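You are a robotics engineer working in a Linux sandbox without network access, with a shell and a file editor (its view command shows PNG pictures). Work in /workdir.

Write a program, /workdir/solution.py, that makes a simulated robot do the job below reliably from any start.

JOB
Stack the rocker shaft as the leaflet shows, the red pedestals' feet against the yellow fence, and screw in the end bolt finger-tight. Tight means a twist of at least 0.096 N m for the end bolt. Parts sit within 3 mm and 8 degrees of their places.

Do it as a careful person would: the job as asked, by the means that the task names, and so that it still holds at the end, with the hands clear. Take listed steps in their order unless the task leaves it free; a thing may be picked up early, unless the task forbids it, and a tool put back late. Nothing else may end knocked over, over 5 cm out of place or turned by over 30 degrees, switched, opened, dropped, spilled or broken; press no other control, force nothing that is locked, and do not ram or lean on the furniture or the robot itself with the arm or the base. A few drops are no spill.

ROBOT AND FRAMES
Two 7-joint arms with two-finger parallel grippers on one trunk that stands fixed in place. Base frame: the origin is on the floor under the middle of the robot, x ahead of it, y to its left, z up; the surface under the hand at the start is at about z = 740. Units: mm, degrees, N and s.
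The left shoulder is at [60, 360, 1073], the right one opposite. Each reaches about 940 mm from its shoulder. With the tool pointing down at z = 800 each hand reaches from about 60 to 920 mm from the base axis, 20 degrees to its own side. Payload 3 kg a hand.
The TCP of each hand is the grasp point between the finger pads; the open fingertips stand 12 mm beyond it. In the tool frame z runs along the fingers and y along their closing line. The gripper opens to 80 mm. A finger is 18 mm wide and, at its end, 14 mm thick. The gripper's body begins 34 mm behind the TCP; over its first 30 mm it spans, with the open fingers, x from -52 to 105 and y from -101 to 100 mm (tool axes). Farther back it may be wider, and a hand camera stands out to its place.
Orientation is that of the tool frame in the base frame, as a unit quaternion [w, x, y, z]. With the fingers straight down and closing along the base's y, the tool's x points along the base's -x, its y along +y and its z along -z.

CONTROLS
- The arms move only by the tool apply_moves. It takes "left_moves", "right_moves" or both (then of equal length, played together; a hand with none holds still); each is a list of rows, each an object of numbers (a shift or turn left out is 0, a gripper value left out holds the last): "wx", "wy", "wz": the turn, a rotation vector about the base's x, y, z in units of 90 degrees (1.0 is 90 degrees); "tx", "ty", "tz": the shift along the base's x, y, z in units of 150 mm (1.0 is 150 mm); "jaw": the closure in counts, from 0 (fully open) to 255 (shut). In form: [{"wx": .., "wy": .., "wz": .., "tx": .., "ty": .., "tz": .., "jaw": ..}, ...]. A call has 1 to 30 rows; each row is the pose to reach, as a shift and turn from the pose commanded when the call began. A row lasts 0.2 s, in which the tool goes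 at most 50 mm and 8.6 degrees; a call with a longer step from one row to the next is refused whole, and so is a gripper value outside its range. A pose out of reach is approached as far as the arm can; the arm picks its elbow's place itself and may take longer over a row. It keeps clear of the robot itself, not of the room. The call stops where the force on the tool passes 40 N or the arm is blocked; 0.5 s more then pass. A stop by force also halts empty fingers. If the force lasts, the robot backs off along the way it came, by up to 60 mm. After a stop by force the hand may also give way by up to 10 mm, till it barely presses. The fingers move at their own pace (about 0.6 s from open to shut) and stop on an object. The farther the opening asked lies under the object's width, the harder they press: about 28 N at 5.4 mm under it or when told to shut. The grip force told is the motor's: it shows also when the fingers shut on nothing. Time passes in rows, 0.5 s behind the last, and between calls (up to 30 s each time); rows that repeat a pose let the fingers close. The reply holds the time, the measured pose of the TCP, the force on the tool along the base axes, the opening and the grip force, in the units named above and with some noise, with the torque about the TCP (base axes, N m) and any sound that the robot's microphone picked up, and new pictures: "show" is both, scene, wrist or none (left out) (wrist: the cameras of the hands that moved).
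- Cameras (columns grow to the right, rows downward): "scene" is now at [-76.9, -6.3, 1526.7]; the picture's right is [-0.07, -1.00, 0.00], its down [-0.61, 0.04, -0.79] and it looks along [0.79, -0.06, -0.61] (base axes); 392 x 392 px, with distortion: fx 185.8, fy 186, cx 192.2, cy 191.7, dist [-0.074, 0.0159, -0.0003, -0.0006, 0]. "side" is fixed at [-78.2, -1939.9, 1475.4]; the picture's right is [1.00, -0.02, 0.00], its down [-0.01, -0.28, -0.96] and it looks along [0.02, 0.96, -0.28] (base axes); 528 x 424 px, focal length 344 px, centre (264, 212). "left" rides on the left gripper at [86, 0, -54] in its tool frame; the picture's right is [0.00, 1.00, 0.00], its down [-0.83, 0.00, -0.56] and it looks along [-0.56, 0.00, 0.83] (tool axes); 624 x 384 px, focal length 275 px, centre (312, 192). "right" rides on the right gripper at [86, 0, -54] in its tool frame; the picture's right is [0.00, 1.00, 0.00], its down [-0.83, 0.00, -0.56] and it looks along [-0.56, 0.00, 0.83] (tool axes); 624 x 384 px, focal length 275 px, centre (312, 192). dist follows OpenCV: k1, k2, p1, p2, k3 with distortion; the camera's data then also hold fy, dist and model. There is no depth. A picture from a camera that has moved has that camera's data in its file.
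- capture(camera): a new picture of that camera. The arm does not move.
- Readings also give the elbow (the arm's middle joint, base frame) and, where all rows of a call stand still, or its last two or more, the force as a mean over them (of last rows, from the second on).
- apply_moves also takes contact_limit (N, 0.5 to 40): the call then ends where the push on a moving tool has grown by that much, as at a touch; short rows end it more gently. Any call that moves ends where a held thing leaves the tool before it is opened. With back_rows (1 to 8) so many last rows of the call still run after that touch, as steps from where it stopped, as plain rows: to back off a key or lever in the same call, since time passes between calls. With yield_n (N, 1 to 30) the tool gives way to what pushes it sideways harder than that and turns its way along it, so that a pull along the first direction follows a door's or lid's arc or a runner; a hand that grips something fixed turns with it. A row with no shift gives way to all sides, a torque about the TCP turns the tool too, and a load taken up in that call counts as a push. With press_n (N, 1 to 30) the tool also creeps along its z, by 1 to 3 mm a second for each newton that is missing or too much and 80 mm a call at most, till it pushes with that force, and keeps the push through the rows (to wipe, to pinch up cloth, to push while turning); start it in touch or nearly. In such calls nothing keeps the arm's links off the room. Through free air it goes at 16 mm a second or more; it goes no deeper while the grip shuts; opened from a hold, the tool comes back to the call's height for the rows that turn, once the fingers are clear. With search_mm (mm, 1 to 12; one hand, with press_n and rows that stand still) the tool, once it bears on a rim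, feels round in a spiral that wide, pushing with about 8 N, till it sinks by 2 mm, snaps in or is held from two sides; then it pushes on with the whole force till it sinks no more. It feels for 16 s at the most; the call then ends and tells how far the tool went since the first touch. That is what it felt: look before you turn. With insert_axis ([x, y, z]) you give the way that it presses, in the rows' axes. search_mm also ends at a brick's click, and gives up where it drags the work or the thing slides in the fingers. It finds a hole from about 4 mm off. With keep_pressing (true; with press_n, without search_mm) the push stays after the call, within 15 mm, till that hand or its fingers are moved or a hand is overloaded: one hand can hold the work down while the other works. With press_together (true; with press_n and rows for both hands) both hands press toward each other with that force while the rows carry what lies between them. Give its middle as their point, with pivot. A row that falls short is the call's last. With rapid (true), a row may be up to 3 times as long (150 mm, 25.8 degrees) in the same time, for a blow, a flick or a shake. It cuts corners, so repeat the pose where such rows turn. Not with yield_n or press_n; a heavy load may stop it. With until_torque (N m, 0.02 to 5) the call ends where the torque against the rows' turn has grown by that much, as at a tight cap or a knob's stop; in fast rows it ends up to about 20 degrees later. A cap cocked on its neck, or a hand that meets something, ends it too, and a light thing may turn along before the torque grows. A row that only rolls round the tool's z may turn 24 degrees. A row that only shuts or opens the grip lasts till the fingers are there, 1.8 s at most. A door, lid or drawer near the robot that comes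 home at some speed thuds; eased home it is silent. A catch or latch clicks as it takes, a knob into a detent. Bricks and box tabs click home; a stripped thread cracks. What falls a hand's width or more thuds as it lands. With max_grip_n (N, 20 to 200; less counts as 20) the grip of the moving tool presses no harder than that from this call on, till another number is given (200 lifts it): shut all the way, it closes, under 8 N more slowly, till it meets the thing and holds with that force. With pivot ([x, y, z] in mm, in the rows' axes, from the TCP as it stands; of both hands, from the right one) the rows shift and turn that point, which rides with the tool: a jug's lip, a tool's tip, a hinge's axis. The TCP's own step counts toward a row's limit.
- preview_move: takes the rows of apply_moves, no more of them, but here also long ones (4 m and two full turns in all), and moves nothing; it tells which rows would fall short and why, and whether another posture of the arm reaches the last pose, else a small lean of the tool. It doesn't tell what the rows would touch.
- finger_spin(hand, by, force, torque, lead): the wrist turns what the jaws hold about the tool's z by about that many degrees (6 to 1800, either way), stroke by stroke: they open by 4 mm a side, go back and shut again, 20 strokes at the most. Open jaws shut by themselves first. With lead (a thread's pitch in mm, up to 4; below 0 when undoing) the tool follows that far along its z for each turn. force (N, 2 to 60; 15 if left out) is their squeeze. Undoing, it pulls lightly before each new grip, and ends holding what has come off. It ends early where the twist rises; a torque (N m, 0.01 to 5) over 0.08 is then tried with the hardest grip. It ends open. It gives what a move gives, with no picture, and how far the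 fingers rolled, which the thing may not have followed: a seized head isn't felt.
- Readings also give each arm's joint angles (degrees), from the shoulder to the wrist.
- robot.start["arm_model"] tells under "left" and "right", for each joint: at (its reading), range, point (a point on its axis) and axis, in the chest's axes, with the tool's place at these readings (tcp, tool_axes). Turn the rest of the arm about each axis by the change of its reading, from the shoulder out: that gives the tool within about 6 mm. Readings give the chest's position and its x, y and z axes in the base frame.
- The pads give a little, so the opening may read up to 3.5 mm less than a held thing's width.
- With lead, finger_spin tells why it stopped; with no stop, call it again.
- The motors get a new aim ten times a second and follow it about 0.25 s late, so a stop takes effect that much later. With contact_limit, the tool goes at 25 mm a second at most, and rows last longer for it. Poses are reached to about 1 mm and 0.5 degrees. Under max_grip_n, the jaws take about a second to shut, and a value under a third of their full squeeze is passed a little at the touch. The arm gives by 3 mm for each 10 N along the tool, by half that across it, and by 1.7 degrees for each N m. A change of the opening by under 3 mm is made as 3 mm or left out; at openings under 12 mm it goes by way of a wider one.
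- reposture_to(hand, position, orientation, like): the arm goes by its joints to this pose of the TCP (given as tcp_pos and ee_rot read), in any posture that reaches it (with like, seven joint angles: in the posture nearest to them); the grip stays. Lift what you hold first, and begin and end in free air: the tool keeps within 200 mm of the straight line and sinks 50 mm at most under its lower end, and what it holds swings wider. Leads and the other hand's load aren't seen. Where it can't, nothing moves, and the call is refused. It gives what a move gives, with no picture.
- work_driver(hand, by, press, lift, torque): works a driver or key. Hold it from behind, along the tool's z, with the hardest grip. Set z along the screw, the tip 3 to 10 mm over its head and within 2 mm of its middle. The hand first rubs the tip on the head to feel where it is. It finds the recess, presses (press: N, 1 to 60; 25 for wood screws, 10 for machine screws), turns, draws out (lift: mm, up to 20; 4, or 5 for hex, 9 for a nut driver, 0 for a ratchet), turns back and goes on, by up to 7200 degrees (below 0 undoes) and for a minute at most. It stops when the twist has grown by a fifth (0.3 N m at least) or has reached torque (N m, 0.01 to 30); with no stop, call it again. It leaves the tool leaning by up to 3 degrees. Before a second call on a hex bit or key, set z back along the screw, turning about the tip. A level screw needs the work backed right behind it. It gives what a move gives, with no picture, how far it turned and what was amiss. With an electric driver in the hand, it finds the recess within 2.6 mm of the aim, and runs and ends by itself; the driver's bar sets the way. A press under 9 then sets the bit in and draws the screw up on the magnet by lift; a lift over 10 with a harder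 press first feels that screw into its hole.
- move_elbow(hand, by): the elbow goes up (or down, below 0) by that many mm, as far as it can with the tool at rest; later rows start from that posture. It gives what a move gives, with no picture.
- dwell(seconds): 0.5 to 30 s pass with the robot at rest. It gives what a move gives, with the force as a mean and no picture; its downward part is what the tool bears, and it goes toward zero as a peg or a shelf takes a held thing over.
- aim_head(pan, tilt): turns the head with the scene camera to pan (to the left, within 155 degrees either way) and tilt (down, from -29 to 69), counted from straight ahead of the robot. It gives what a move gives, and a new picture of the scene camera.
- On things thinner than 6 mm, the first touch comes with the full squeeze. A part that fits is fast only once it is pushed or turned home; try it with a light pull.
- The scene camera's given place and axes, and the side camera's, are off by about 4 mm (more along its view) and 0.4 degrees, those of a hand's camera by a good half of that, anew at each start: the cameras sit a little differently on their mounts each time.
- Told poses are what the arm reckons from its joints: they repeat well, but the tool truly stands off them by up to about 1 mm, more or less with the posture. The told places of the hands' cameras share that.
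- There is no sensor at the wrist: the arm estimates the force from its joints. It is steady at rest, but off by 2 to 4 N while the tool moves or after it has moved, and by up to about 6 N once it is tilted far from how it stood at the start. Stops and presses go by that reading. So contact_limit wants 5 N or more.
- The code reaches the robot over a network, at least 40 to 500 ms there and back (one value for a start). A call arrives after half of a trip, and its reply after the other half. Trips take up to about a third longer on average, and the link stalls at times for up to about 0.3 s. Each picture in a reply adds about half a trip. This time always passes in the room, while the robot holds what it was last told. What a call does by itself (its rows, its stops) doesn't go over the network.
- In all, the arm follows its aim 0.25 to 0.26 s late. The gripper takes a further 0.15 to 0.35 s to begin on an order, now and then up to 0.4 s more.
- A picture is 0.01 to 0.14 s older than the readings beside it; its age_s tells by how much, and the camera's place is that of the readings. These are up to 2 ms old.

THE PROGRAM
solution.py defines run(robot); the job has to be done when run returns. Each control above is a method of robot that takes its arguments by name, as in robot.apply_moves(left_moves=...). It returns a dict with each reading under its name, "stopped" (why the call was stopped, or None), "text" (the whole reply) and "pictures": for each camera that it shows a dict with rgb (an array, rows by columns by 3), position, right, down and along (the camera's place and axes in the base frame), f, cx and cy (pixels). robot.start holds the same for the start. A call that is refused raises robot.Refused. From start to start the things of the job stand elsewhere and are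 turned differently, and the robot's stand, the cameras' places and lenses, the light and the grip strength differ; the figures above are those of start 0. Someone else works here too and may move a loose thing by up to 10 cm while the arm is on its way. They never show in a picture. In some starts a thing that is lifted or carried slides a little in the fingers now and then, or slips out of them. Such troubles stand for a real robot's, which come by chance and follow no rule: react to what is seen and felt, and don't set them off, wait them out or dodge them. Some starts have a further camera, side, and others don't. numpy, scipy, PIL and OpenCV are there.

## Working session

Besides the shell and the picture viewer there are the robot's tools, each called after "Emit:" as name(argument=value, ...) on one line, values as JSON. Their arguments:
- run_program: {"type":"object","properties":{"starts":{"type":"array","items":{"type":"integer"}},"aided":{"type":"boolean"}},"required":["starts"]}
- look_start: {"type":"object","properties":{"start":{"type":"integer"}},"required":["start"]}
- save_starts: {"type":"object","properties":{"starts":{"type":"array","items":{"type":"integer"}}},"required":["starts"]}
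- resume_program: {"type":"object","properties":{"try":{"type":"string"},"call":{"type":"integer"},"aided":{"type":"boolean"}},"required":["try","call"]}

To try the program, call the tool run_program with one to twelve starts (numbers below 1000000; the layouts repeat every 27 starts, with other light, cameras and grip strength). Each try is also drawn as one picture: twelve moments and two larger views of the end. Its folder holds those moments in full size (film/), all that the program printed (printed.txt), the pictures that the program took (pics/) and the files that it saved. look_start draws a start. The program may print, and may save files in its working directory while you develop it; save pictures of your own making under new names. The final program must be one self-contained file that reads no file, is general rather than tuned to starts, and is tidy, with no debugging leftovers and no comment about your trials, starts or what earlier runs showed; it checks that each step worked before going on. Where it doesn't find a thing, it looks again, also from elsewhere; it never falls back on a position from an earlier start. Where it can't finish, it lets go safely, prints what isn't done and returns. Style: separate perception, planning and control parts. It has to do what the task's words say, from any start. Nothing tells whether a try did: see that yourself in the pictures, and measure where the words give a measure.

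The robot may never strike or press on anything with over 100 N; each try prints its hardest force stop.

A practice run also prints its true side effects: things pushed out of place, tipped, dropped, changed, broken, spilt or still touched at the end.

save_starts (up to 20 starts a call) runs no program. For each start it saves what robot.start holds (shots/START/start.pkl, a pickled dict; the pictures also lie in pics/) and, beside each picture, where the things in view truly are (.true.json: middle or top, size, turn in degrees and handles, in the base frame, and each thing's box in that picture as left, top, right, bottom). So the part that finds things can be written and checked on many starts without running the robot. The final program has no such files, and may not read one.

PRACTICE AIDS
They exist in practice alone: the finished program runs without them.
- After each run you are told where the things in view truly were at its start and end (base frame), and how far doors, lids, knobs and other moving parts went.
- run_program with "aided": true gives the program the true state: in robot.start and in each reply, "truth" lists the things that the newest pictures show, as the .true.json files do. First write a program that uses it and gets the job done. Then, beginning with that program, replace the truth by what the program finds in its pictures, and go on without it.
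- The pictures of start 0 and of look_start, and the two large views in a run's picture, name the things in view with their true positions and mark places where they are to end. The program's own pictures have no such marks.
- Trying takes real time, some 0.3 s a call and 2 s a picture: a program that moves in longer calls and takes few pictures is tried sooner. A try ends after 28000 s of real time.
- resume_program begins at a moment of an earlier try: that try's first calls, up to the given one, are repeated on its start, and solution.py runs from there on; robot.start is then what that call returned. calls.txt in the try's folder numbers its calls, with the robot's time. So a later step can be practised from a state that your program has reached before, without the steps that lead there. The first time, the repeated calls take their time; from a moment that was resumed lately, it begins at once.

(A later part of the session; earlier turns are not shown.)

```bash
cd /workdir; wc -l src/*; cat src/g_plan.py
```

```text
   119 src/a_base.py
   170 src/b_parts.py
   216 src/c_view.py
    93 src/d_fit.py
   302 src/e_find.py
    68 src/e_look.py
   174 src/f_reach.py
   573 src/g_plan.py
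    97 src/h_arm.py
   531 src/i_task.py
  2343 total


# ======================================================================================================
# Planning: holds
# ======================================================================================================

MIDDLE_YAW = {"left": -72.0, "right": 72.0}  # of what each wrist can turn


@dataclass(frozen=True, eq=False)
class Hold:
    """How a hand meets a part: this point of the part's frame lies at this point of the tool's frame."""
    point: tuple
    at: tuple
    width: float          # of the part between the pads
    turn: float = 180.0   # the hand's yaw less the part's
    pitch: float = 0.0    # the hand's, when the part is upright
    roll: float = 0.0
    opening: float = 80.0
    push: tuple = None    # the way in which it pushes the part, if it can't drag it any other way
    flaw: float = 0.0     # how badly it suits that, in mm of room

    def pose(self, thing, near_yaw):
        yaw = near_yaw + wrap(thing.yaw + self.turn - near_yaw)
        return hand_pose(thing.world(self.point), (yaw, self.pitch - self.lean(thing), self.roll), self.at)

    def lean(self, thing):
        return np.cos(np.radians(self.turn)) * thing.tilt

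    def part(self, kind, pose):
        """The part that a hand at this pose, with the hold's own pitch, has in its fingers."""
        spin = 180 - self.turn
        return Thing(kind, tool_point(pose, self.at) - rot_z(pose[3] - self.turn) @ self.point, pose[3] - 180, 0, spin)

    def as_found(self, thing, pose, width):
        """The hold in which a hand at this pose truly has its part."""
        at = (thing.world(self.point) - pose[:3]) @ tool_axes(*pose[3:])
        return replace(self, at=at, width=width, turn=pose[3] - thing.yaw - thing.spin, pitch=self.pitch - thing.tilt)

    def is_like(self, other, kind):
        """Whether it is as good as the other hold.  The bolt has to lie on the axis about which the wrist spins."""
        if kind is BOLT:
            return np.hypot(*self.at[:2]) < 1.5 and self.at[2] < 13 and abs(self.pitch) < 5
        slid = np.linalg.norm(np.subtract(self.at, other.at))
        return slid < 4.5 and abs(wrap(self.turn - other.turn)) < 12 and abs(self.pitch - other.pitch) < 15

    def turned(self, thing, turn, pitch, **changes):
        """This hold with the hand at that pitch as the thing lies now."""
        hold = replace(self, turn=turn, **changes)
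        return replace(hold, pitch=pitch + hold.lean(thing))


def around(middles, offsets):
    return tuple(middle + offset for offset in offsets for middle in middles)


ANY_TURN = tuple(range(0, 360, 15))
ROCKER_GRIPS = ((Hold((4, -5, 7), (0, 0, 6.5), 68.1), (180, 0)),
                (Hold((0, 0, 7), (0, 0, 6.5), 24.4), around((90, 270), (0, -15, 15))))
# For each kind its grips with the turns that suit them.  The first one takes a part down the shaft.
GRIPS = {
    BLACK_ROCKER: ROCKER_GRIPS,
    SILVER_ROCKER: ROCKER_GRIPS,
    PEDESTAL: ((Hold((25.5, 0, 8.5), (7.5, 0, 9.5), 37.3), (180,)),
               (Hold((22, 0, 9), (0, 0, 6.5), 37.3), (0, 180)),
               (Hold((8.5, 0, 9), (0, 0, 6.5), 42.5), (90, 270))),
    BANJO: ((Hold((0, 0, 5), (0, 0, 8.5), 25.8), around((180, 0), (0, -20, 20, -40, 40))),),
    SPRING: ((Hold((0, 0, 10), (0, 0, 5), 20.2), ANY_TURN),),
    RING: ((Hold((0, 0, 2.5), (0, 0, 5.5), 21.6), ANY_TURN),),
    WASHER: ((Hold((0, 0, 2), (0, 0, 9), 26.5), ANY_TURN),),
    BOLT: ((Hold((0, 0, 17), (0, 0, 9), 17.5), tuple(range(30, 360, 60))),),
}
CARRY_PITCHES = (0, -12, 10, -24, 20, -35, -44)
PITCH_RANGE = (-43, 26)  # of a hand whose fingers are down on the table
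MOST_TURN = 77           # of a part that is picked up there, and let go of a little higher
MOST_FALL = 20.0         # by how much higher
# How a part on the shaft is turned straight: two fingertips push a rocker square, or pinch the banjo's nipple.
ROCKER_SQUARING = Hold((-10.4, -2.5, 7), (0, 0, 10), 34, 193.5, opening=34)
BANJO_SQUARING = Hold((-15.5, 0, 7), (0, 0, 12), 0, opening=60)
SQUARING = {BLACK_ROCKER: ROCKER_SQUARING, SILVER_ROCKER: ROCKER_SQUARING, BANJO: BANJO_SQUARING}


def squaring_shifts(kind, turn):
    """The way of the fingertips, which follow the arc of a rocker's foremost end: a straight push would jam on it."""
    end, angle = ((-16, 24, 0), turn + 10) if turn >= 0 else ((-3, -31, 0), turn - 10)
    sweep = 0 if kind is BANJO else angle
    arc = [rot_z(share * sweep) @ end - end - [4 * share, 0, 0] for share in np.linspace(1, 0, 5)]
    return [arc[0] + [-25, -6, 6], *arc, [-44, -10, 10]]


def shaft_grips(thing):
    """The grips, turns and pitches with which a thing can go straight to its place in the stack."""
    grip, turns = GRIPS[thing.kind][0]
    if thing.leaning:
        yield grip, 0, -thing.tilt
    elif thing.upright:
        # A slanting hand holds a rocker too near its fingertips to swing round it, and can't spin the bolt.
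        pitches = (0,) if thing.kind in (BLACK_ROCKER, SILVER_ROCKER, BOLT) else (0, -15)
        for pitch, turn in product(pitches, turns if thing.kind.round or thing.kind is BOLT else turns[:1]):
            yield grip, turn, pitch


def righting(thing):
    """The next tilt toward upright at which a thing can rest, and the nearest to it that a turn of the hand gives."""
    rests = [tilt for tilt, spin in thing.kind.falls if abs(spin - thing.spin) < 45 and tilt < thing.tilt - 30]
    rest = max(rests, default=0)
    return rest, max(rest, thing.tilt - MOST_TURN + 10 * (rest == 0))


def ways_to_leave(thing):
    """The pairs of such tilts with which a thing may be put down: nearer to upright, or else as it lay."""
    return dict.fromkeys([righting(thing), (thing.tilt, thing.tilt)])


def carry_grips(thing, tilt):
    """The grips, turns and pitches with which a thing can be let go of elsewhere at this tilt."""
    if thing.upright:
        for pitch, (grip, turns) in product(CARRY_PITCHES, GRIPS[thing.kind]):
            yield from ((grip, turn, pitch) for turn in turns)
        return
    corners = thing.kind.corners
    across = corners @ rot_z(-thing.spin)[:, 1]
    middle = np.mean([corners[np.abs(across - end) < 0.5].mean(0) for end in (across.min(), across.max())], 0)
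    rise = max(0, thing.floor + 7 - thing.world(middle)[2])
    grip = Hold(middle + rise * UP @ thing.axes, (0, 0, 6), np.ptp(across) - 1)
    spare = max(0, np.ptp(PITCH_RANGE) - (thing.tilt - tilt))
    for share in (0.5, 0.1, 0.9, 0.3, 0.7) if spare else (0,):
        yield grip, 0, PITCH_RANGE[0] + share * spare
        yield grip, 180, PITCH_RANGE[1] - share * spare


def clear_of_floor(hand, hold, thing):
    """The hold, taken nearer to the fingertips if they would else touch what the thing lies on."""
    pose = hold.pose(thing, 0)
    lift = max(0, min(thing.floor, TABLE + RACK_TOP) + hand_depths(hand, pose, hold.opening)[:6].max() - pose[2])
    return replace(hold, at=hold.at - lift * tool_axes(*pose[3:])[2])


def sliding_bulk(thing):
    """Its points, so that the plate doesn't count as being in the way of a thing that lies on it."""
    return bulk(thing) + 3.5 * thing.on_plate * UP


def pressing_points(thing, way):
    """Points of the thing's frame where a fingertip can press on that side of it, the handiest first."""
    if not thing.upright:
        return [(np.r_[thing.middle[:2], thing.world(thing.kind.corners)[:, 2].max()] - thing.place) @ thing.axes]
    points = []
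    for outline, _, top in thing.kind.slabs[-1 if thing.kind is BOLT else 0:]:
        outward = outline - outline.mean(0)
        inset = outline - 4.5 * outward / np.linalg.norm(outward, axis=1, keepdims=True)
        points.append(np.c_[inset, np.full(len(inset), top)])
    points = np.vstack(points)
    best = [np.argmax(thing.world(points) @ rot_z(angle) @ way) for angle in (0, -50, 50)]
    return list(points[list(dict.fromkeys(best))])


def pressing_hold(thing, point, yaw, pitch, roll, opening):
    """The hold in which the lowest corner of the fingers is on that point of the thing."""
    opening = np.clip(opening, 0, 80)
    corners = grid([-8.5, 8.5], [-opening / 2 - 14.5, opening / 2 + 14.5], [11])
    corner = corners[(corners @ tool_axes(yaw, pitch, roll)[2]).argmin()]
    return Hold(point, corner, 0, roll=roll, opening=opening).turned(thing, yaw - thing.yaw, pitch)


def pushing_hold(thing, ways, *values):
    """The hold in which a fingertip leans over a spring's rim, to push it one of these ways without tipping it."""
    hold = pressing_hold(thing, None, *values)
    edges = -np.diag(np.sign(hold.at))  # from the lowest corner; each stands square on one of the faces there
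    rising = edges @ tool_axes(*values[:3]).T
    facings = -rising * [1, 1, 0] / (np.hypot(*rising.T[:2])[:, None] + 1e-9)
    flaws = np.linalg.norm(facings[:, None] - ways, axis=2).min(1) + np.maximum(np.abs(rising[:, 2] - 0.65) - 0.22, 0)
    face = flaws.argmin()
    slopes = unit(np.delete(rising[:, 2], face) + 1e-9)
    rim = (thing.kind.height * UP - 10 * facings[face]) @ thing.axes
    at = hold.at + (4.5 * slopes[::-1] + 0.5 * slopes) @ np.delete(edges, face, 0)
    return replace(hold, point=rim, at=at, push=facings[face], flaw=40 * flaws[face])


def drag_shifts(hand, hold):
    """By how much a part in this hold may be dragged toward the hand's side, the best first."""
    if hold.push is not None:
        return np.outer([90, 60, 35], hold.push)  # on a long push it would roll off the fingertip
    shifts = grid([0, -25, -50, -80, 20], [150, 120, 90, 60, 35, 15], [0])
    shifts = shifts[shifts[:, 1] - shifts[:, 0] > 30]
    return np.multiply(sorted(shifts, key=lambda shift: 0.6 * shift[0] - shift[1]), [1, SIDE[hand], 0])


# ======================================================================================================
# Planning: actions
# ======================================================================================================

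TRANSIT = TABLE + SHAFT_TOP + 40  # a TCP this high takes the hand and its load over everything
HOVER, NEAR = 90.0, 35.0          # heights over a part from which the hand looks at it
LIFT_OFF = 20.0                   # the height by which it draws back from a part that it has put somewhere
FROM_ABOVE = np.outer([HOVER, NEAR, 22], UP)
SIDESTEPS = np.array([[-20, 120, 0], [20, 120, 0], [-60, 120, 0], [0, 70, 0], [-40, 60, 0], [-15, 30, 0]])
POSTURE = np.array([-10.0, 18, 46, 110, -55, 38, -112])  # at the post: the elbow out, so that the wrist can swing low
ABOVE = 9.0                       # the height over the shaft's end from which a part is fed on
MOST_TRIED = 5                    # parts that are thought of moving, to get at one
SQUEEZE = -5.0                    # the room that a slow hand may make do with, if there is no other way


@dataclass
class Action:
    """A hand's visit to a part, to stack it, to carry it off or to drag it off."""
    purpose: str
    hand: str
    thing: Thing
    hold: Hold
    way: list             # from the hand's post to the first stop of the entry
    room: float           # the least on that way
    entry: np.ndarray     # three stops before the part, as shifts from it
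    pose: np.ndarray      # at the part
    joints: np.ndarray    # at the part
    target: Thing = None  # where the part ends, if on the table
    onward: list = None   # from the part to its target


@dataclass
class Threading:
    """The poses that take a held part onto the shaft and down to its seat."""
    target: Thing
    above: np.ndarray
    on: np.ndarray
    swing: list
    release: np.ndarray
    away: np.ndarray


class Planner:
    """Chooses actions and ways for the scene as it is known."""

    def __init__(self, models, scene):
        self.models, self.scene = models, scene
        self.postures = {hand: (models[hand].follow(POSTURE, self.post(hand)) or [POSTURE])[0] for hand in HANDS}
        self.joints = dict(self.postures)  # of each arm as it last stood at its post
        self.pressings = {}                # what the slow search for a way to press on a part has found
        self.failed = []                   # poses at a part from which nothing came

    def post(self, hand):
        """Where a hand starts and ends each action: before the shaft's end, its camera looking straight down."""
        stand = self.scene.stand
        return np.r_[stand.world([-75, 0, TRANSIT - TABLE]), stand.yaw - 180 * SIDE[hand], -CAMERA_TILT, 0]

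    def obstacles(self, without=None, parts=True):
        scene = self.scene
        things = [scene.stand, *scene.stack, *(thing for thing in scene.things if parts or thing.kind is RACK)]
        return Obstacles([leaflet_bulk(scene.leaflets), *(bulk(thing) for thing in things if thing is not without)])

    def hands_for(self, thing):
        return sorted(HANDS, key=lambda hand: np.linalg.norm(self.models[hand].shoulder - thing.place))

    # ---- ways ----

    def sidesteps(self, pose):
        """Shifts that may take a hand out from behind the stand, to the side on which its wrist is."""
        side = np.sign(tool_point(pose, -WRIST_HEIGHT * UP)[1] - self.scene.stand.place[1])
        return SIDESTEPS * [1, side, 0]

    def ways_up(self, hand, pose):
        """Ways from a pose near the table to the hand's post."""
        inward = unit((self.models[hand].shoulder - pose[:3]) * [1, 1, 0])
        backward = -tool_axes(*pose[3:])[:, 2] * [1, 1, 0]
        hub = np.array([520, 220 * SIDE[hand], TRANSIT, pose[3], 0, 0])
        for shift in (0 * inward, 250 * backward, 70 * inward, 120 * np.array([0, SIDE[hand], 0]), 140 * inward):
            top = at_height(moved(pose, shift), max(TRANSIT, pose[2]))
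            yield [pose, top, self.post(hand)]
            yield [pose, top, hub, self.post(hand)]

    def way_home(self, hand, joints, pose, opening, obstacles):
        """The roomiest way to the post from wherever the hand is, and its room."""
        best = [at_height(pose, max(TRANSIT, pose[2])), self.post(hand)], -AMPLE
        for shift in (0 * UP, NEAR * UP, HOVER * UP, -60 * tool_axes(*pose[3:])[:, 2], *self.sidesteps(pose)):
            first = moved(pose, shift)
            start = obstacles.trace(self.models[hand], joints, [pose, first], opening, least=SQUEEZE)
            for way in self.ways_up(hand, first) if start else ():
                traced = obstacles.trace(self.models[hand], start[0], way, opening, least=best[1] + 2)
                if traced:
                    best = way, min(traced[1], start[1])
                if best[1] > AMPLE / 2:
                    return best
        return best

    def visit(self, purpose, hand, thing, hold, obstacles, least=-0.01, entry=FROM_ABOVE):
        """The action that brings the hand to this hold, or None if there is no way."""
        model, pose = self.models[hand], hold.pose(thing, MIDDLE_YAW[hand])
< truncated lines 299-344 >
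...2], bottom], yaw)
        seated = hold.pose(target, facing)

        def pose(rise, pitch=hold.pitch):
            return hand_pose(target.world(hold.point) + rise * UP, (seated[3], pitch, 0), hold.at)

        def clear(pose, away):
            states = product((pose, moved(pose, away / 3)), (hold.width, hold.opening))
            return all(obstacles.hand_room(hand, *state) >= 0 for state in states)

        top = end[2] - bottom
        swung, backward = -84 if kind is PEDESTAL else -75, rot_z(seated[3]) @ [60, 0, 15]
        for pitch, away, most in ((hold.pitch, 40 * UP, 11), (swung, backward, 50)):
            for fall in np.arange(0.5, min(most, max(top - 2, 1)), 1.2):
                release = pose(fall, pitch)
                if not clear(release, away):
                    continue
                depth = max(top - min(9.5 + kind.height, 17 + kind.height / 2), fall)
                swing = [] if pitch == hold.pitch else [pose(depth, pitch - 4), pose(depth, pitch)]
                plan = Threading(target, pose(top + ABOVE), pose(depth), swing, release, moved(release, away))
                stops = [post, at_height(plan.above, TRANSIT), plan.on, *swing[1:], release]
                down = obstacles.trace(model, self.joints[hand], stops, hold.width, about=hold.at)
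                if down and obstacles.trace(model, down[0], [release, plan.away, post], hold.opening):
                    return plan
                if not obstacles.trace(model, self.joints[hand], stops[:-1], hold.width, about=hold.at):
                    break
        return None

    def squaring(self, hand, thing, turn):
        """The way on which the fingertips turn a stacked part straight and draw back; None if there is none."""
        hold, obstacles, post = SQUARING[thing.kind], self.obstacles(thing), self.post(hand)
        thing = replace(thing, place=np.r_[self.scene.shaft_ends[hand][:2], thing.place[2]])
        for sweep, pitch, rise in product((turn, turn / 3), (-82, -75, -68), range(0, 10, 2)):
            pose = moved(replace(hold, pitch=pitch).pose(thing, post[3]), rise * UP)
            way = [moved(pose, thing.axes @ shift) for shift in squaring_shifts(thing.kind, sweep)]
            fits = obstacles.hand_room(hand, pose, hold.opening) >= 0
            if fits and obstacles.trace(self.models[hand], self.joints[hand], [post, way[-1], *way], hold.opening):
                return way
        return None

    def stacking(self, thing, obstacles):
        """An action that takes this part straight to the shaft, or None."""
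        known = {}
        for action in self.gripping("stack", thing, list(shaft_grips(thing)), obstacles):
            key = action.hand, action.hold.pitch
            if key not in known:
                known[key] = self.threading(action.hand, thing.kind, action.hold)
            if known[key]:
                return action
        return None

    # ---- making room ----

    def free_spots(self, hand, thing):
        """Places on the table with room all round, those handy for this hand first."""
        spots = self.scene.spots
        spots = spots[spots[:, 0] < self.scene.stand.place[0] - 90]
        room = self.obstacles(thing).tree.query(spots)[0]
        cost = np.linalg.norm(spots[:, :2] - [510, 170 * SIDE[hand]], axis=1) + 8 * np.maximum(75 - room, 0)
        chosen = []
        for spot in spots[np.argsort(cost)]:
            if len(chosen) < 3 and all(np.linalg.norm(spot - other) > 90 for other in chosen):
                chosen.append(spot)
        return chosen

    def handy(self, thing, obstacles):
        """Whether a part that lies so could be stacked at once, or else be turned toward upright."""
        if any(shaft_grips(thing)):
            return bool(self.stacking(thing, obstacles))
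        return any(self.gripping("carry", thing, list(carry_grips(thing, righting(thing)[1])), obstacles))

    def setting_down(self, hand, thing, hold, tilts, joints, starts, obstacles):
        """Where a held thing can be put so that it is easy to take again, and the way there from one of the starts.

        `tilts` tells how it is to come to rest, and how it is to be let go of."""
        model, around_it = self.models[hand], self.obstacles(thing)
        yaws = sorted(range(0, 360, 45), key=lambda yaw: abs(wrap(yaw + hold.turn - starts[0][0][3])))
        for spot, yaw in product(self.free_spots(hand, thing), yaws):
            target, let_go = (resting(thing.kind, spot, yaw, tilt, thing.spin) for tilt in tilts)
            pose = hold.pose(let_go, MIDDLE_YAW[hand])
            fall = max(0.5, TABLE + hand_depths(hand, pose, hold.opening).max() - pose[2])
            pose = moved(pose, fall * UP)
            hover = moved(pose, HOVER * UP)
            load = (bulk(let_go) - pose[:3]) @ tool_axes(*pose[3:])
            if fall > MOST_FALL or around_it.hand_room(hand, pose, hold.opening) < -0.01:
                continue
            for start, top in product(starts, (hover, at_height(hover, TRANSIT))):
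                over = obstacles.trace(model, joints, [*start, top, hover], hold.width, load)
                if over and around_it.trace(model, over[0], [hover, pose], hold.opening):
                    if self.handy(target, around_it):
                        return target, [*start, top, hover, pose]
                    break
        return None

    def putting_aside(self, hand, thing, hold):
        """The same for a hand at its post."""
        places = (self.setting_down(hand, thing, hold, tilts, self.joints[hand], [[self.post(hand)]], self.obstacles())
                  for tilts in ways_to_leave(thing))
        return next(filter(None, places), None)

    def carrying(self, thing, obstacles):
        """Actions that carry a part to a free place.  Those that turn a fallen one toward upright come first."""
        for tilts, turn in product(ways_to_leave(thing), (0, 90, 45, 90) if thing.on_its_head else (0,)):
            thing.yaw += turn  # on its head the bolt is round, so it can be tipped to any side
            for action in islice(self.gripping("carry", thing, list(carry_grips(thing, tilts[1])), obstacles), 6):
                hand, hold, way = action.hand, action.hold, action.way
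                lifted = self.models[hand].follow(action.joints, way[-1])
                starts = [way[:-2:-1], way[:-3:-1], way[:0:-1]]
                found = lifted and self.setting_down(hand, thing, hold, tilts, lifted[0], starts, obstacles)
                if found:
                    yield replace(action, target=found[0], onward=found[1])

    def touches(self, hand, thing, obstacles):
        """Functions that give, for the hand's angles and opening, a hold in which it can drag a part to its side."""
        side = np.array([0, SIDE[hand], 0])
        if thing.kind is not SPRING or not thing.upright:
            # Pressed on its outer side, it would be flipped over the plate's edge.
            end = (self.scene.stand.place - thing.middle) * [1, 1, 0] if thing.on_plate else side
            return [partial(pressing_hold, thing, point) for point in pressing_points(thing, end)]
        ways = [rot_z(angle * SIDE[hand]) @ side for angle in np.arange(-20, 100, 2)]
        ways = [way for way in ways if obstacles.let_slide(sliding_bulk(thing), 60 * way)]
        return [partial(pushing_hold, thing, np.array(ways))] if ways else []

    def pressing(self, hand, thing, coarse, fine):
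        """Holds in which a fingertip is on a part, found by a search for the roomiest pose; with their room."""
        model = self.models[hand]

        def room_at(pose, opening, obstacles):
            reach, spheres = model.stretched(pose)
            at_hand = obstacles.hand_room(hand, pose, opening) if reach > -40 else 0
            return min(2 * reach - 2, at_hand, obstacles.arm_room(hand, *spheres) - 3)

        def room(hold, obstacles):
            pose = hold.pose(thing, MIDDLE_YAW[hand])
            first = room_at(pose, hold.opening, obstacles)
            if hold.push is None or first < -15:
                return first
            return min(first, room_at(moved(pose, 40 * hold.push), hold.opening, obstacles))

        def cost(values, touch, obstacles):
            hold, twist = touch(*values), abs(values[0] - MIDDLE_YAW[hand])
            return hold.flaw - min(room(hold, obstacles), 10) + np.abs(values[1:3]).sum() / 50 + max(0, twist - 165)

        def improved(values, touch, step, count, obstacles):
            options = dict(initial_simplex=values + np.r_[np.zeros((1, 4)), step * np.eye(4)], maxfev=count)
            best = minimize(cost, values, (touch, obstacles), "Nelder-Mead", options=options)
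            return best.fun, best.x, touch

        angles = grid(MIDDLE_YAW[hand] + span(160, 20), np.arange(-55, 35, 14), span(55, 11), [0, 80])
        trials = [(cost(values, touch, coarse), values, touch)
                  for touch, values in product(self.touches(hand, thing, coarse), angles)]
        for keep, *search_by in ((40, 7, 40, coarse), (14, 5, 100, coarse), (8, 3, 120, fine)):
            unlike = []
            for _, values, touch in sorted(trials, key=lambda trial: trial[0]):
                if len(unlike) < keep and all(np.abs(values - other).max() > 21 for other, _ in unlike):
                    unlike.append((values, touch))
            trials = [improved(*start, *search_by) for start in unlike]
        holds = [touch(*values) for _, values, touch in trials]
        return [(room(hold, fine), hand, hold) for hold in holds if hold.flaw < 6]

    def slides(self, hand, thing, hold, obstacles):
        """The shifts by which a part can be dragged, the best first.  Off the plate, those that go well out of it."""
        shifts = [shift for shift in drag_shifts(hand, hold) if obstacles.let_slide(sliding_bulk(thing), shift)]
        if not thing.on_plate:
            return shifts
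        place, axes = thing.middle - self.scene.stand.place, self.scene.stand.axes
        return sorted((shift for shift in shifts if np.abs((place + shift) @ axes).max() > 90), key=np.linalg.norm)

    def dragging(self, thing, obstacles):
        """Actions that drag a part out of a corner where the fingers can't close on it."""
        if thing.floor > TABLE + PLATE_TOP:
            return
        fine = Obstacles([obstacles.points, fine_bulk(self.scene.stand, self.scene.leaflets)])
        case = thing, len(self.scene.stack), *thing.place.round(), round(thing.yaw)
        if case not in self.pressings:
            self.pressings[case] = [entry for hand in HANDS for entry in self.pressing(hand, thing, obstacles, fine)]
        holds = [(room - slack, hand, hold) for room, hand, hold in self.pressings[case] for slack in (0.7, 2.5)]
        for room, hand, hold in sorted(holds, key=lambda entry: -entry[0]):
            least, sidesteps = np.clip(room, SQUEEZE, 0), self.sidesteps(hold.pose(thing, 0))
            entries = [FROM_ABOVE] + [np.array([shift + HOVER * UP, shift + NEAR * UP, 14 * UP]) for shift in sidesteps]
            actions = filter(None, (self.visit("drag", hand, thing, hold, fine, least, entry) for entry in entries))
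            for shift, action in product(self.slides(hand, thing, hold, fine), islice(actions, 2)):
                onward = [action.pose, moved(action.pose, shift), moved(action.pose, shift + LIFT_OFF * UP)]
                end = fine.trace(self.models[hand], action.joints, onward, hold.opening, least=least)
                if end and self.way_home(hand, end[0], onward[-1], hold.opening, obstacles)[1] >= least:
                    target = replace(thing, place=thing.place + shift + (TABLE - thing.floor) * UP)
                    yield replace(action, target=target, onward=onward)
                    break

    def in_the_way(self, action):
        """The loose parts that the hand, or the part that it drags, would touch."""
        hand, thing, dragged = action.hand, action.thing, action.purpose == "drag"
        entry = [moved(action.pose, shift) for shift in (0 * UP, 0 * UP, *action.entry[::-1])]
        states = [(pose, reached[1]) for way in (entry, action.onward if dragged else [])
                  for pose, reached in self.models[hand].along(action.joints, way) if reached]
        swept = np.vstack([bulk(thing) + shift for shift in np.linspace(0, action.target.place - thing.place, 20)])

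        def touched(other):
            alone = Obstacles([bulk(other)], table=-np.inf, other_arm=np.inf)
            rooms = (min(alone.hand_room(hand, pose, action.hold.opening), alone.arm_room(hand, *spheres))
                     for pose, spheres in states)
            return dragged and alone.distance(swept) < 3 or any(room < -1 for room in rooms)

        return [other for other in self.scene.parts if other is not thing and touched(other)]

    def freeing(self, thing, tried):
        """The next action that helps to get this part into the open: on the part itself or on one in its way.

        The list `tried` collects the parts that have been thought of."""
        if thing in tried or len(tried) >= MOST_TRIED:
            return None
        tried.append(thing)
        action = next(self.carrying(thing, self.obstacles(thing)), None)
        if action:
            return action
        fixed, options = self.obstacles(thing, parts=False), []
        for action in chain(islice(self.carrying(thing, fixed), 2), islice(self.dragging(thing, fixed), 4)):
            blockers = self.in_the_way(action)
            if not blockers:
                return action
            options.append(blockers)
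            if action.purpose == "carry" and len(tried) == 1:
                break
        return next(filter(None, (self.freeing(blocker, tried) for blocker in chain(*sorted(options, key=len)))), None)

    def cornered(self):
        """The parts behind the stand, which get harder to reach as the stack grows; the outermost first."""
        stand = self.scene.stand
        places = {thing: (thing.middle - stand.place) @ stand.axes for thing in self.scene.parts}
        behind = [thing for thing, (x, y, _) in places.items() if x > 55 and abs(y) < (75 if thing.upright else 100)]
        return sorted(behind, key=lambda thing: -abs(places[thing][1]))

    def next_action(self, kind):
        """What to do next so that a part of this kind gets onto the shaft; None if nothing helps."""
        # Parts at the front go first: they are in the way of the hand while the stack is low.
        things = sorted((thing for thing in self.scene.things if thing.kind is kind),
                        key=lambda thing: np.linalg.norm(thing.place - self.scene.stand.world([-150, 0, 0])))
        actions = chain((self.freeing(thing, []) for thing in self.cornered() if not self.scene.stack),
                        (self.stacking(thing, self.obstacles(thing)) for thing in things),
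                        (self.freeing(thing, []) for thing in things))
        return next(filter(None, actions), None)
```

```bash
cd /workdir; cat src/i_task.py
```

```text
# ======================================================================================================
# Control: the job
# ======================================================================================================

# From where each camera looks down on its half of the table, and with what opening of the fingers.
SURVEY = (((560, 200, 1150), 80), ((730, 200, 1150), 14), ((700, 60, 1160), 45))
SECOND_SURVEY = (((560, 400, 1150), 80), ((760, 400, 1160), 80), ((500, 40, 1150), 80))
NUDGES = ((0, 0, 0), (-2, 0, 0), (2, 0, 0), (0, 2, 0), (0, -2, 0), (-4, 0, 0), (4, 0, 0))
TAPS = ((-4.5, 0, 0), (0, 0, 0),
        *(rot_z(angle) @ [reach, 0, 0] for reach in (1.8, 3.4) for angle in (0, 180, 60, 240, 120, 300)))
BOLT_TORQUE, BOLT_LEAD, FIRST_TURN = 0.18, 1.25, 120.0
BOLT_RUN = 7.0   # how far it sinks from its first turn to its seat
BOLT_GRIP = 8.0  # how far the fingertips reach down its head
ASKEW = 3.5      # degrees from which a stacked part is turned straight
MOST_DOUBTS = 3  # parts in a row that may be hidden on their seats
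MOST_ACTIONS, MOST_SURVEYS = 24, 8  # for one step of the leaflet


class ChangeOfPlan(Exception):
    """A closer look has corrected what was known."""


class Setback(ChangeOfPlan):
    """Something isn't as it was thought to be, so the whole table needs a new look."""


class Stuck(Exception):
    """The job can't be finished."""


def expect(condition, trouble):
    if not condition:
        raise Setback(trouble)


def caution(room, more=0):
    """Options for a move that leaves this much room.  In a squeeze the hand may brush past something."""
    return dict(contact_limit=(18 if room < -0.5 else 10) + more) if room < 6 else {}


def parking(hand):
    return np.array([560, 500 * SIDE[hand], 1090, -180 * SIDE[hand], -CAMERA_TILT, 0])


class Job:
    """One arm works at a time, while the other waits at its side of the table."""

    def __init__(self, robot):
        self.arms = {hand: Arm(robot, hand) for hand in HANDS}
        self.models = {hand: ArmModel(robot.start, hand) for hand in HANDS}
        self.scene = self.planner = None
        self.arm = None       # the one at work
        self.held = None      # the part in its fingers, and the hold
        self.gripped = None   # the picture of that part as it was gripped
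        self.refuted = []     # spots at which a close look showed nothing
        self.unseen = None    # a part that got lost over the shaft's end
        self.doubts = 0       # how many parts in a row haven't been seen on their seats
        self.askew = {}       # parts on the shaft that aren't known to be straight, with their turns as last seen
        self.outdated = True  # whether the table needs a new look
        self.bolted = False

    @property
    def to_do(self):
        return [] if self.bolted else [*STACK[len(self.scene.stack) if self.scene else 0:], BOLT]

    @property
    def hands(self):
        """Both, the one at work first."""
        return sorted(HANDS, key=lambda hand: self.arm is not self.arms[hand])

    @property
    def crooked(self):
        return [thing for thing, turn in self.askew.items() if abs(turn) > 2 * ASKEW]

    def work(self):
        for hand, arm in self.arms.items():
            arm.move(np.r_[parking(hand)[:2], 1120, arm.pose[3:]], parking(hand))
        while self.to_do:
            self.do_step()
        self.use(None)
        if self.crooked:
            raise Stuck("a part on the shaft stays askew")

    def do_step(self):
        """Fit the next part."""
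        (kind, *later), surveys = self.to_do, 0
        for _ in range(MOST_ACTIONS):
            try:
                if not self.outdated:
                    self.act(kind)
                elif surveys < MOST_SURVEYS:
                    surveys += 1
                    self.survey()
            except ChangeOfPlan as trouble:
                self.note(trouble)
                self.recover()
            if self.to_do == later:
                return
        raise Stuck(f"the {kind.name} doesn't get to its place")

    def note(self, trouble):
        print(f"Trouble: {trouble}.")
        self.outdated |= isinstance(trouble, Setback)

    def act(self, kind):
        action, failed = self.planner.next_action(kind), self.planner.failed
        if action is None:
            failed.clear()
            raise Setback(f"there is no way to get at the {kind.name}")
        self.use(action.hand)
        self.to_post()
        failed.append(action.pose)
        finish = {"stack": self.stack, "carry": self.carry, "drag": self.drag}[action.purpose]
        finish(action, self.approach(action))
        failed.pop()

    # ---- getting about ----

    def use(self, hand):
        if self.arm and self.arm.hand != hand:
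            self.arm.move(parking(self.arm.hand))
        self.arm = self.arms.get(hand)

    def to_post(self):
        """Go straight to the post, and undo any drift of the arm's posture."""
        arm = self.arm
        post, posture = self.planner.post(arm.hand), self.planner.postures[arm.hand]
        if np.abs(arm.pose - post).max() > 0.5:
            expect(arm.move(post), "the hand was stopped before its post")
        if np.abs(arm.joints - posture).max() > 7:
            arm.move(moved(post, 45 * UP))
            arm.reposture(posture)
            arm.move(post)
        self.planner.joints[arm.hand] = arm.joints

    def go_home(self, more=0):
        arm = self.arm
        way, room = self.planner.way_home(arm.hand, arm.joints, arm.pose, arm.opening, self.planner.obstacles())
        step = CARRY_STEP if self.held else FREE_STEP
        free = arm.move(*way[:2], step=step, **caution(room, more))
        expect(free and arm.move(*way[2:], step=step), "the way back is blocked")
        self.to_post()

    def recover(self):
        """Get the working hand back to its post, empty."""
        for more in (0, 0, 7, 14, 20) if self.arm and self.planner else ():
            try:
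                if self.held and self.arm.opening < self.held[1].width - 8:
                    self.held = None
                self.go_home(more)
                return self.held and self.put_aside()
            except ChangeOfPlan as trouble:
                self.note(trouble)
        if self.planner:
            raise Stuck("the hand doesn't get free")

    def let_go(self):
        """Put down what is held and take the hands away, as far as that still goes."""
        with suppress(Stuck, self.arms["left"].robot.Refused):
            self.recover()
            self.use(None)
        if self.held:
            self.arm.move(at_height(self.arm.pose, TABLE), step=10, contact_limit=6)
            self.arm.set_opening(self.held[1].opening)
            self.arm.move(at_height(self.arm.pose, TRANSIT), contact_limit=10)

    # ---- looking ----

    def look_down(self, place, opening, pitch=-CAMERA_TILT):
        arm = self.arm
        arm.move(hand_pose(place, (-180 * SIDE[arm.hand], pitch, 0), CAMERA_PLACE), opening=opening, rest=3, look=True)
        return arm.view()

    def look_over_table(self, stations):
        if self.planner:
            self.to_post()
        views = [self.look_down((x, y * SIDE[self.arm.hand], z), opening) for (x, y, z), opening in stations]
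        if not self.arm.mount_error.any():
            self.arm.mount_error[:] = calibrate_mount(views)
        return views

    def survey(self):
        """Find the stand and all that is still to go onto it."""
        views, close = [], {}
        for hand in self.hands:
            self.use(hand)
            views += self.look_over_table(SURVEY)
            stand = find_stand(views)
            if stand is None:
                views += self.look_over_table(SECOND_SURVEY)
                stand = find_stand(views)
            expect(stand, "the stand isn't seen")
            close[hand] = [self.look_down(stand.place + [ahead, 0, SHAFT_TOP + 123], 80, -25) for ahead in (-15, 45)]
            views += close[hand]
        if self.scene is None or np.linalg.norm((stand.place - self.scene.stand.place)[:2]) > 10:
            self.place_stand(stand, views, close)
        if not self.map_table(views):
            for hand in self.hands:
                self.use(hand)
                views += self.look_over_table(SECOND_SURVEY)
            self.map_table(views)
        self.account_for_unseen()
        self.outdated = False

    def account_for_unseen(self):
        """A part that was lost sight of at the shaft has gone onto it, unless it is back on the table."""
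        thing = self.unseen
        if thing and sum(other.kind is thing.kind for other in self.scene.things) < self.to_do.count(thing.kind):
            self.scene.stack.append(thing)
            self.unseen = None

    def place_stand(self, rough, views, close):
        ends = {hand: find_shaft_end(close[hand], rough) for hand in HANDS}
        expect(all(end is not None for end in ends.values()), "the shaft's end isn't seen")
        stand = settle_stand(views, rough, np.mean(list(ends.values()), 0))
        stack = self.scene.stack if self.scene else []
        for thing in stack:
            thing.place, thing.yaw = np.r_[stand.place[:2], thing.place[2]], stand.yaw
        self.scene = Scene(stand, ends, stack)
        self.planner = Planner(self.models, self.scene)

    def map_table(self, views):
        """Tells whether all that is wanted was found."""
        scene = self.scene
        table_map = TableMap(views, scene.stand, sum(thing.kind.height for thing in scene.stack))
        surroundings, scene.leaflets = find_surroundings(table_map)
        scene.spots = table_spots(surroundings)
        scene.things = find_things(table_map, surroundings, self.to_do, self.refuted)
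        return not Counter(self.to_do) - Counter(thing.kind for thing in scene.things)

    def relocate(self, thing, views):
        """Correct a part's pose by close views.  Tells how far it was off, roughly in mm; None if it isn't seen."""
        found = on_table(views, thing)
        if found is None:
            return None
        turn = 0 if thing.kind.round and thing.upright else abs(wrap(found.yaw - thing.yaw))
        off = max(np.linalg.norm(found.middle - thing.middle), turn / 2, abs(found.tilt - thing.tilt))
        thing.place, thing.yaw, thing.tilt, thing.spin = found.place, found.yaw, found.tilt, found.spin
        return off

    def check_neighbours(self, thing, view):
        for other in self.scene.parts:
            if other is not thing and np.linalg.norm(other.place - thing.place) < 90:
                found, score = confirm([view], other)
                if score > other.kind.sure:
                    other.place, other.yaw = found.place, found.yaw

    def check_hold(self):
        """Look at the held part; the hold in which it truly is."""
        (thing, hold), arm = self.held, self.arm
        level = np.array([0, 0, 0, 180, hold.pitch, 0])
        found = in_hand(self.gripped.as_from(level), arm.view().as_from(level), hold.part(thing.kind, level))
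        expect(found, "it isn't seen in the fingers")
        self.held = thing, hold.as_found(found, level, arm.opening)
        return self.held[1]

    # ---- taking and leaving ----

    def approach(self, action):
        """Bring the hand over its part, looking at it twice on the way down.  Returns the pose at the part."""
        arm, thing, hold, dragged = self.arm, action.thing, action.hold, action.purpose == "drag"
        expect(arm.move(*action.way[1:-1], opening=hold.opening), "the hand was stopped on its way")
        # A part may be hidden from here if it lies in a corner, or if it was missed before and then found there again.
        hidden = dragged or any(np.linalg.norm(spot - thing.spot) < 6 for spot in self.refuted)
        pose, views, room = action.pose, [], action.room
        for stop in (0, 1):
            arrived = arm.move(moved(pose, action.entry[stop]), rest=1, look=True, **caution(room))
            expect(arrived, "the hand touched something")
            views.append(arm.view())
            off = self.relocate(thing, views)
            if off is None:
                self.refuted.append(thing.spot)
                expect(hidden, f"the {thing.kind.name} isn't where it was")
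            if stop == 0:
                self.check_neighbours(thing, views[0])
            pose = hold.pose(thing, action.pose[3])
            ahead = [arm.pose, *(moved(pose, shift) for shift in action.entry[stop + 1:]), pose]
            room = self.planner.room_on(arm.hand, arm.joints, ahead, hold.opening, thing)
            # A way into a corner has no room to spare, so it is kept to unless the part is well off.
            bearable = dragged and (room > SQUEEZE - 1 or np.linalg.norm(pose[:3] - action.pose[:3]) < 4)
            if (off or 0) > 16 or (room < -1 and not bearable):
                raise ChangeOfPlan(f"the {thing.kind.name} needs another approach")
        arm.settle(moved(pose, action.entry[2]), **caution(room))
        return pose

    def grasp(self, action, pose):
        arm, thing, hold = self.arm, action.thing, action.hold
        arm.move(pose, step=4, contact_limit=8)
        expect(np.linalg.norm(arm.pose[:3] - pose[:3]) < 2, "the fingers landed on something")
        if abs(arm.set_opening(0, look=action.purpose == "stack") - hold.width) > 3.5:
            arm.set_opening(hold.opening)
            self.refuted.append(thing.spot)
            raise Setback("the fingers didn't close on it")
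        self.scene.things.remove(thing)
        self.held, self.gripped = (thing, hold), action.purpose == "stack" and arm.view()
        self.take_along([moved(pose, NEAR * UP)], step=10)

    def take_along(self, stops, step=CARRY_STEP, **options):
        arrived = self.arm.move(*stops, step=step, **options)
        expect(self.arm.opening > self.held[1].width - 8, "it slipped out of the fingers")
        expect(arrived, "the hand was stopped with its load")

    def release(self):
        self.arm.set_opening(self.held[1].opening)
        self.held = None

    def set_down(self, target, way):
        """Follow this way with the held part, leave it at the end and see how it lies."""
        arm, (*_, hover, pose) = self.arm, way
        self.take_along(way[:-1])
        arm.move(moved(pose, 14 * UP), step=15, contact_limit=10)
        arm.move(moved(pose, -UP), step=2, contact_limit=5)
        if arm.pose[2] - pose[2] > 9:
            self.scene.spots = self.scene.spots[np.linalg.norm(self.scene.spots - target.spot, axis=1) > 70]
            raise Setback("the place for it isn't free")
        self.release()
        self.leave(target, hover)

    def leave(self, thing, *above):
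        self.scene.things.append(thing)
        self.arm.move(moved(self.arm.pose, LIFT_OFF * UP), step=7, contact_limit=10)
        self.arm.move(*above, rest=1, look=True)
        expect(self.relocate(thing, [self.arm.view()]) is not None, f"the {thing.kind.name} isn't where it was left")
        self.go_home()

    def put_aside(self):
        found = self.planner.putting_aside(self.arm.hand, *self.held)
        if found is None:
            raise Stuck("there is no free place on the table")
        self.set_down(*found)

    def carry(self, action, pose):
        self.grasp(action, pose)
        self.set_down(action.target, action.onward)

    def drag(self, action, pose):
        arm, thing, pushed = self.arm, action.thing, action.hold.push is not None
        for limit in (5, 9, 13):  # a stop that comes too early may be the hand brushing the fence
            touched = not arm.move(moved(pose, -6 * UP), step=1.5, contact_limit=limit)
            if arm.pose[2] < pose[2] + 3.5:
                break
        expect((touched or pushed) and np.linalg.norm(arm.pose[:3] - pose[:3]) < 7, "the fingertip didn't land on it")
        began, shift = arm.pose, action.onward[1][:3] - action.onward[0][:3]
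        legs = int(np.linalg.norm(shift) / 12) if thing.on_plate and not pushed else 1
        for leg in range(legs):
            if leg:  # the fingertip follows the part down from the plate
                arm.move(moved(arm.pose, 4 * UP))
                arm.move(at_height(arm.pose, began[2] - PLATE_TOP - 4), step=1.5, contact_limit=5)
            pressed = moved(arm.pose, -0.8 * UP)
            if not arm.move(pressed, moved(pressed, shift / legs), step=5, contact_limit=20):
                break
        self.scene.things.remove(thing)
        short = (began[:3] + shift - arm.pose[:3]) * [1, 1, 0]
        self.leave(replace(action.target, place=action.target.place - short))

    # ---- the shaft ----

    def stack(self, action, pose):
        arm, kind = self.arm, action.thing.kind
        self.grasp(action, pose)
        self.take_along(action.way[::-1], rest=1, look=True)
        self.planner.joints[arm.hand] = arm.joints
        hold = self.check_hold()
        plan = hold.is_like(action.hold, kind) and self.planner.threading(arm.hand, kind, hold)
        if not plan:
            raise ChangeOfPlan("it has slid in the fingers")
        if kind is BOLT:
            self.screw_in(plan)
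            self.go_home()
        else:
            self.thread(plan)
            self.scene.stack.append(plan.target)
            self.lower(plan, hold)
            self.check_seat(plan)
        self.check_stack(self.scene.stack if self.to_do == [BOLT] else self.scene.stack[-1:])
        self.go_home()

    def thread(self, plan):
        """Get the held part onto the shaft, feeling round for it if it lands on the shaft's end."""
        arm, self.unseen = self.arm, plan.target
        self.take_along([at_height(plan.above, TRANSIT), plan.above])
        for nudge in NUDGES:
            arm.settle(moved(plan.above, nudge))
            arm.move(moved(plan.on, nudge), step=4, contact_limit=12)
            threaded = arm.pose[2] < max(plan.on[2] + 1.2, plan.above[2] - ABOVE - 6)
            if threaded:
                break
            self.take_along([at_height(arm.pose, plan.above[2])])
        self.unseen = None
        expect(threaded, "it doesn't go onto the shaft")

    def lower(self, plan, hold):
        """Swing the hand round to the front, take the part down the shaft and let go of it."""
        arm = self.arm
        stages = [(pose, dict(about=hold.at)) for pose in plan.swing]
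        if plan.on[2] - plan.release[2] > 12:
            stages.append((moved(plan.release, 10 * UP), dict(step=15, contact_limit=20)))
        for pose, options in stages:
            for retry in range(3):
                if arm.move(pose, **options):
                    break
                if self.held and (retry or abs(arm.opening - hold.width) > 2):
                    self.release()  # it has come loose, or it jams: the shaft guides it down
        arm.move(plan.release, step=2.5, contact_limit=8)
        if self.held:
            self.release()
        arm.move(plan.away, step=15)

    def check_seat(self, plan):
        for rise in (0, 15):
            self.arm.move(moved(plan.away, rise * UP), rest=1, look=True)
            found = on_shaft(self.arm.view(), plan.target)
            if found and abs(found.place[2] - plan.target.place[2]) < 4:
                self.doubts = 0
                return
        self.doubts += 1
        if self.doubts > MOST_DOUBTS:
            raise Stuck("the last parts aren't seen on their seats")

    def look_at_stack(self, things):
        """Note which of these parts don't point the right way."""
        for thing in things:
            found = thing.kind in SQUARING and on_shaft(self.arm.view(), thing)
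            if found:
                self.askew[thing] = found.yaw - thing.yaw
                if abs(self.askew[thing]) < ASKEW:
                    del self.askew[thing]

    def check_stack(self, unchecked):
        """See that these parts point the right way, and turn those that don't once a hand can get at them."""
        stack = self.scene.stack
        self.askew = {thing: 0.0 for thing in unchecked if thing.kind in SQUARING} | self.askew
        self.look_at_stack(stack[-3:])
        for index, thing in enumerate(stack):  # upward, as a part takes those on it along when it turns
            for attempt in range(4):
                way = thing in self.askew and self.way_to_square(thing)
                if not way:
                    break
                if attempt:
                    self.square(SQUARING[thing.kind], way)
                    del self.askew[thing]
                else:
                    self.face_stack(way[-1], SQUARING[thing.kind].opening)
                self.look_at_stack(stack[index:index + (3 if attempt else 1)])

    def way_to_square(self, thing):
        """Changes hands if the one at work finds none."""
        for hand in self.hands:
            way = self.planner.squaring(hand, thing, self.askew[thing])
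            if way:
                if hand != self.arm.hand:
                    self.go_home()
                    self.use(hand)
                    self.to_post()
                return way
        return None

    def face_stack(self, pose, opening):
        arm = self.arm
        if arm.pose[4] > -55 or self.planner.room_on(arm.hand, arm.joints, [arm.pose, pose], opening) < 0:
            self.go_home()
        expect(arm.move(pose, opening=opening, rest=1, look=True), "the hand was stopped before the stack")

    def square(self, hold, way):
        arm = self.arm
        self.face_stack(way[0], hold.opening)
        arm.settle(way[0])
        arm.move(*way[1:-1], step=3, contact_limit=7)
        if hold.width < hold.opening:
            arm.set_opening(hold.width)
            arm.set_opening(hold.opening)
        arm.move(way[-1], step=15, rest=1, look=True)

    def find_hole(self, above):
        """Tap the shaft's end with the bolt's tip, first on its rim, till the tip sinks in."""
        arm, heights = self.arm, []
        for nudge in TAPS:
            self.take_along([at_height(arm.pose, above[2])])
            arm.settle(moved(above, nudge))
            arm.move(moved(arm.pose, -(ABOVE + 7) * UP), step=1.5, contact_limit=6)
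            heights.append(arm.measured()[0][2])
            if heights[-1] < max(heights) - 1.3:
                return
        raise Setback("it doesn't go into its hole")

    def catch_thread(self):
        """Give the bolt its first turn without letting go, and try it with a light pull."""
        arm = self.arm
        arm.move(arm.pose, rest=2, press_n=5)
        arm.move(arm.pose - [0, 0, 0, FIRST_TURN, 0, 0], turn=12, press_n=5)
        arm.take_measured_pose()
        seated = arm.pose
        arm.move(moved(seated, 7 * UP), step=1, contact_limit=6)
        expect(arm.measured()[0][2] < seated[2] + 1.5, "its thread doesn't catch")
        arm.move(moved(seated, -UP), step=1, contact_limit=6)
        return seated[2]

    def screw_in(self, plan):
        """It is tight when it has twice in a row stood the twist, and its head is then felt to be all the way down."""
        arm, stalls = self.arm, 0
        self.take_along([at_height(plan.above, TRANSIT), plan.above])
        self.find_hole(plan.above)
        caught = self.catch_thread()
        self.held = None
        for _ in range(9):
            stalls = stalls + 1 if "torque" in (arm.spin(1080, BOLT_TORQUE, BOLT_LEAD) or "") else 0
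            if stalls == 2:
                break
            if stalls:  # the last twist is given with the fingers well down on the head
                arm.move(at_height(arm.pose, caught - BOLT_RUN - 1), step=1.5, contact_limit=6)
        arm.move(at_height(arm.pose, caught + BOLT_GRIP + 5), step=10)
        arm.set_opening(0)
        arm.move(at_height(arm.pose, caught - BOLT_RUN), step=1.5, contact_limit=6)
        self.bolted = stalls == 2 and caught + BOLT_GRIP - arm.pose[2] > BOLT_RUN - 2.5
        arm.move(moved(arm.pose, 30 * UP), step=10)
        if not self.bolted:
            raise Stuck("the bolt doesn't tighten on its seat")


def run(robot):
    job = Job(robot)
    try:
        job.work()
        print("Done: the shaft is stacked and its end bolt is tight.")
    except (Stuck, robot.Refused) as trouble:
        job.let_go()
        undone = [f"fit the {kind.name}" for kind in job.to_do]
        undone += [f"straighten a {thing.kind.name}" for thing in job.crooked]
        print(f"Stopped because {trouble}. Not done: {', '.join(undone) or 'take the hands away'}.")
```

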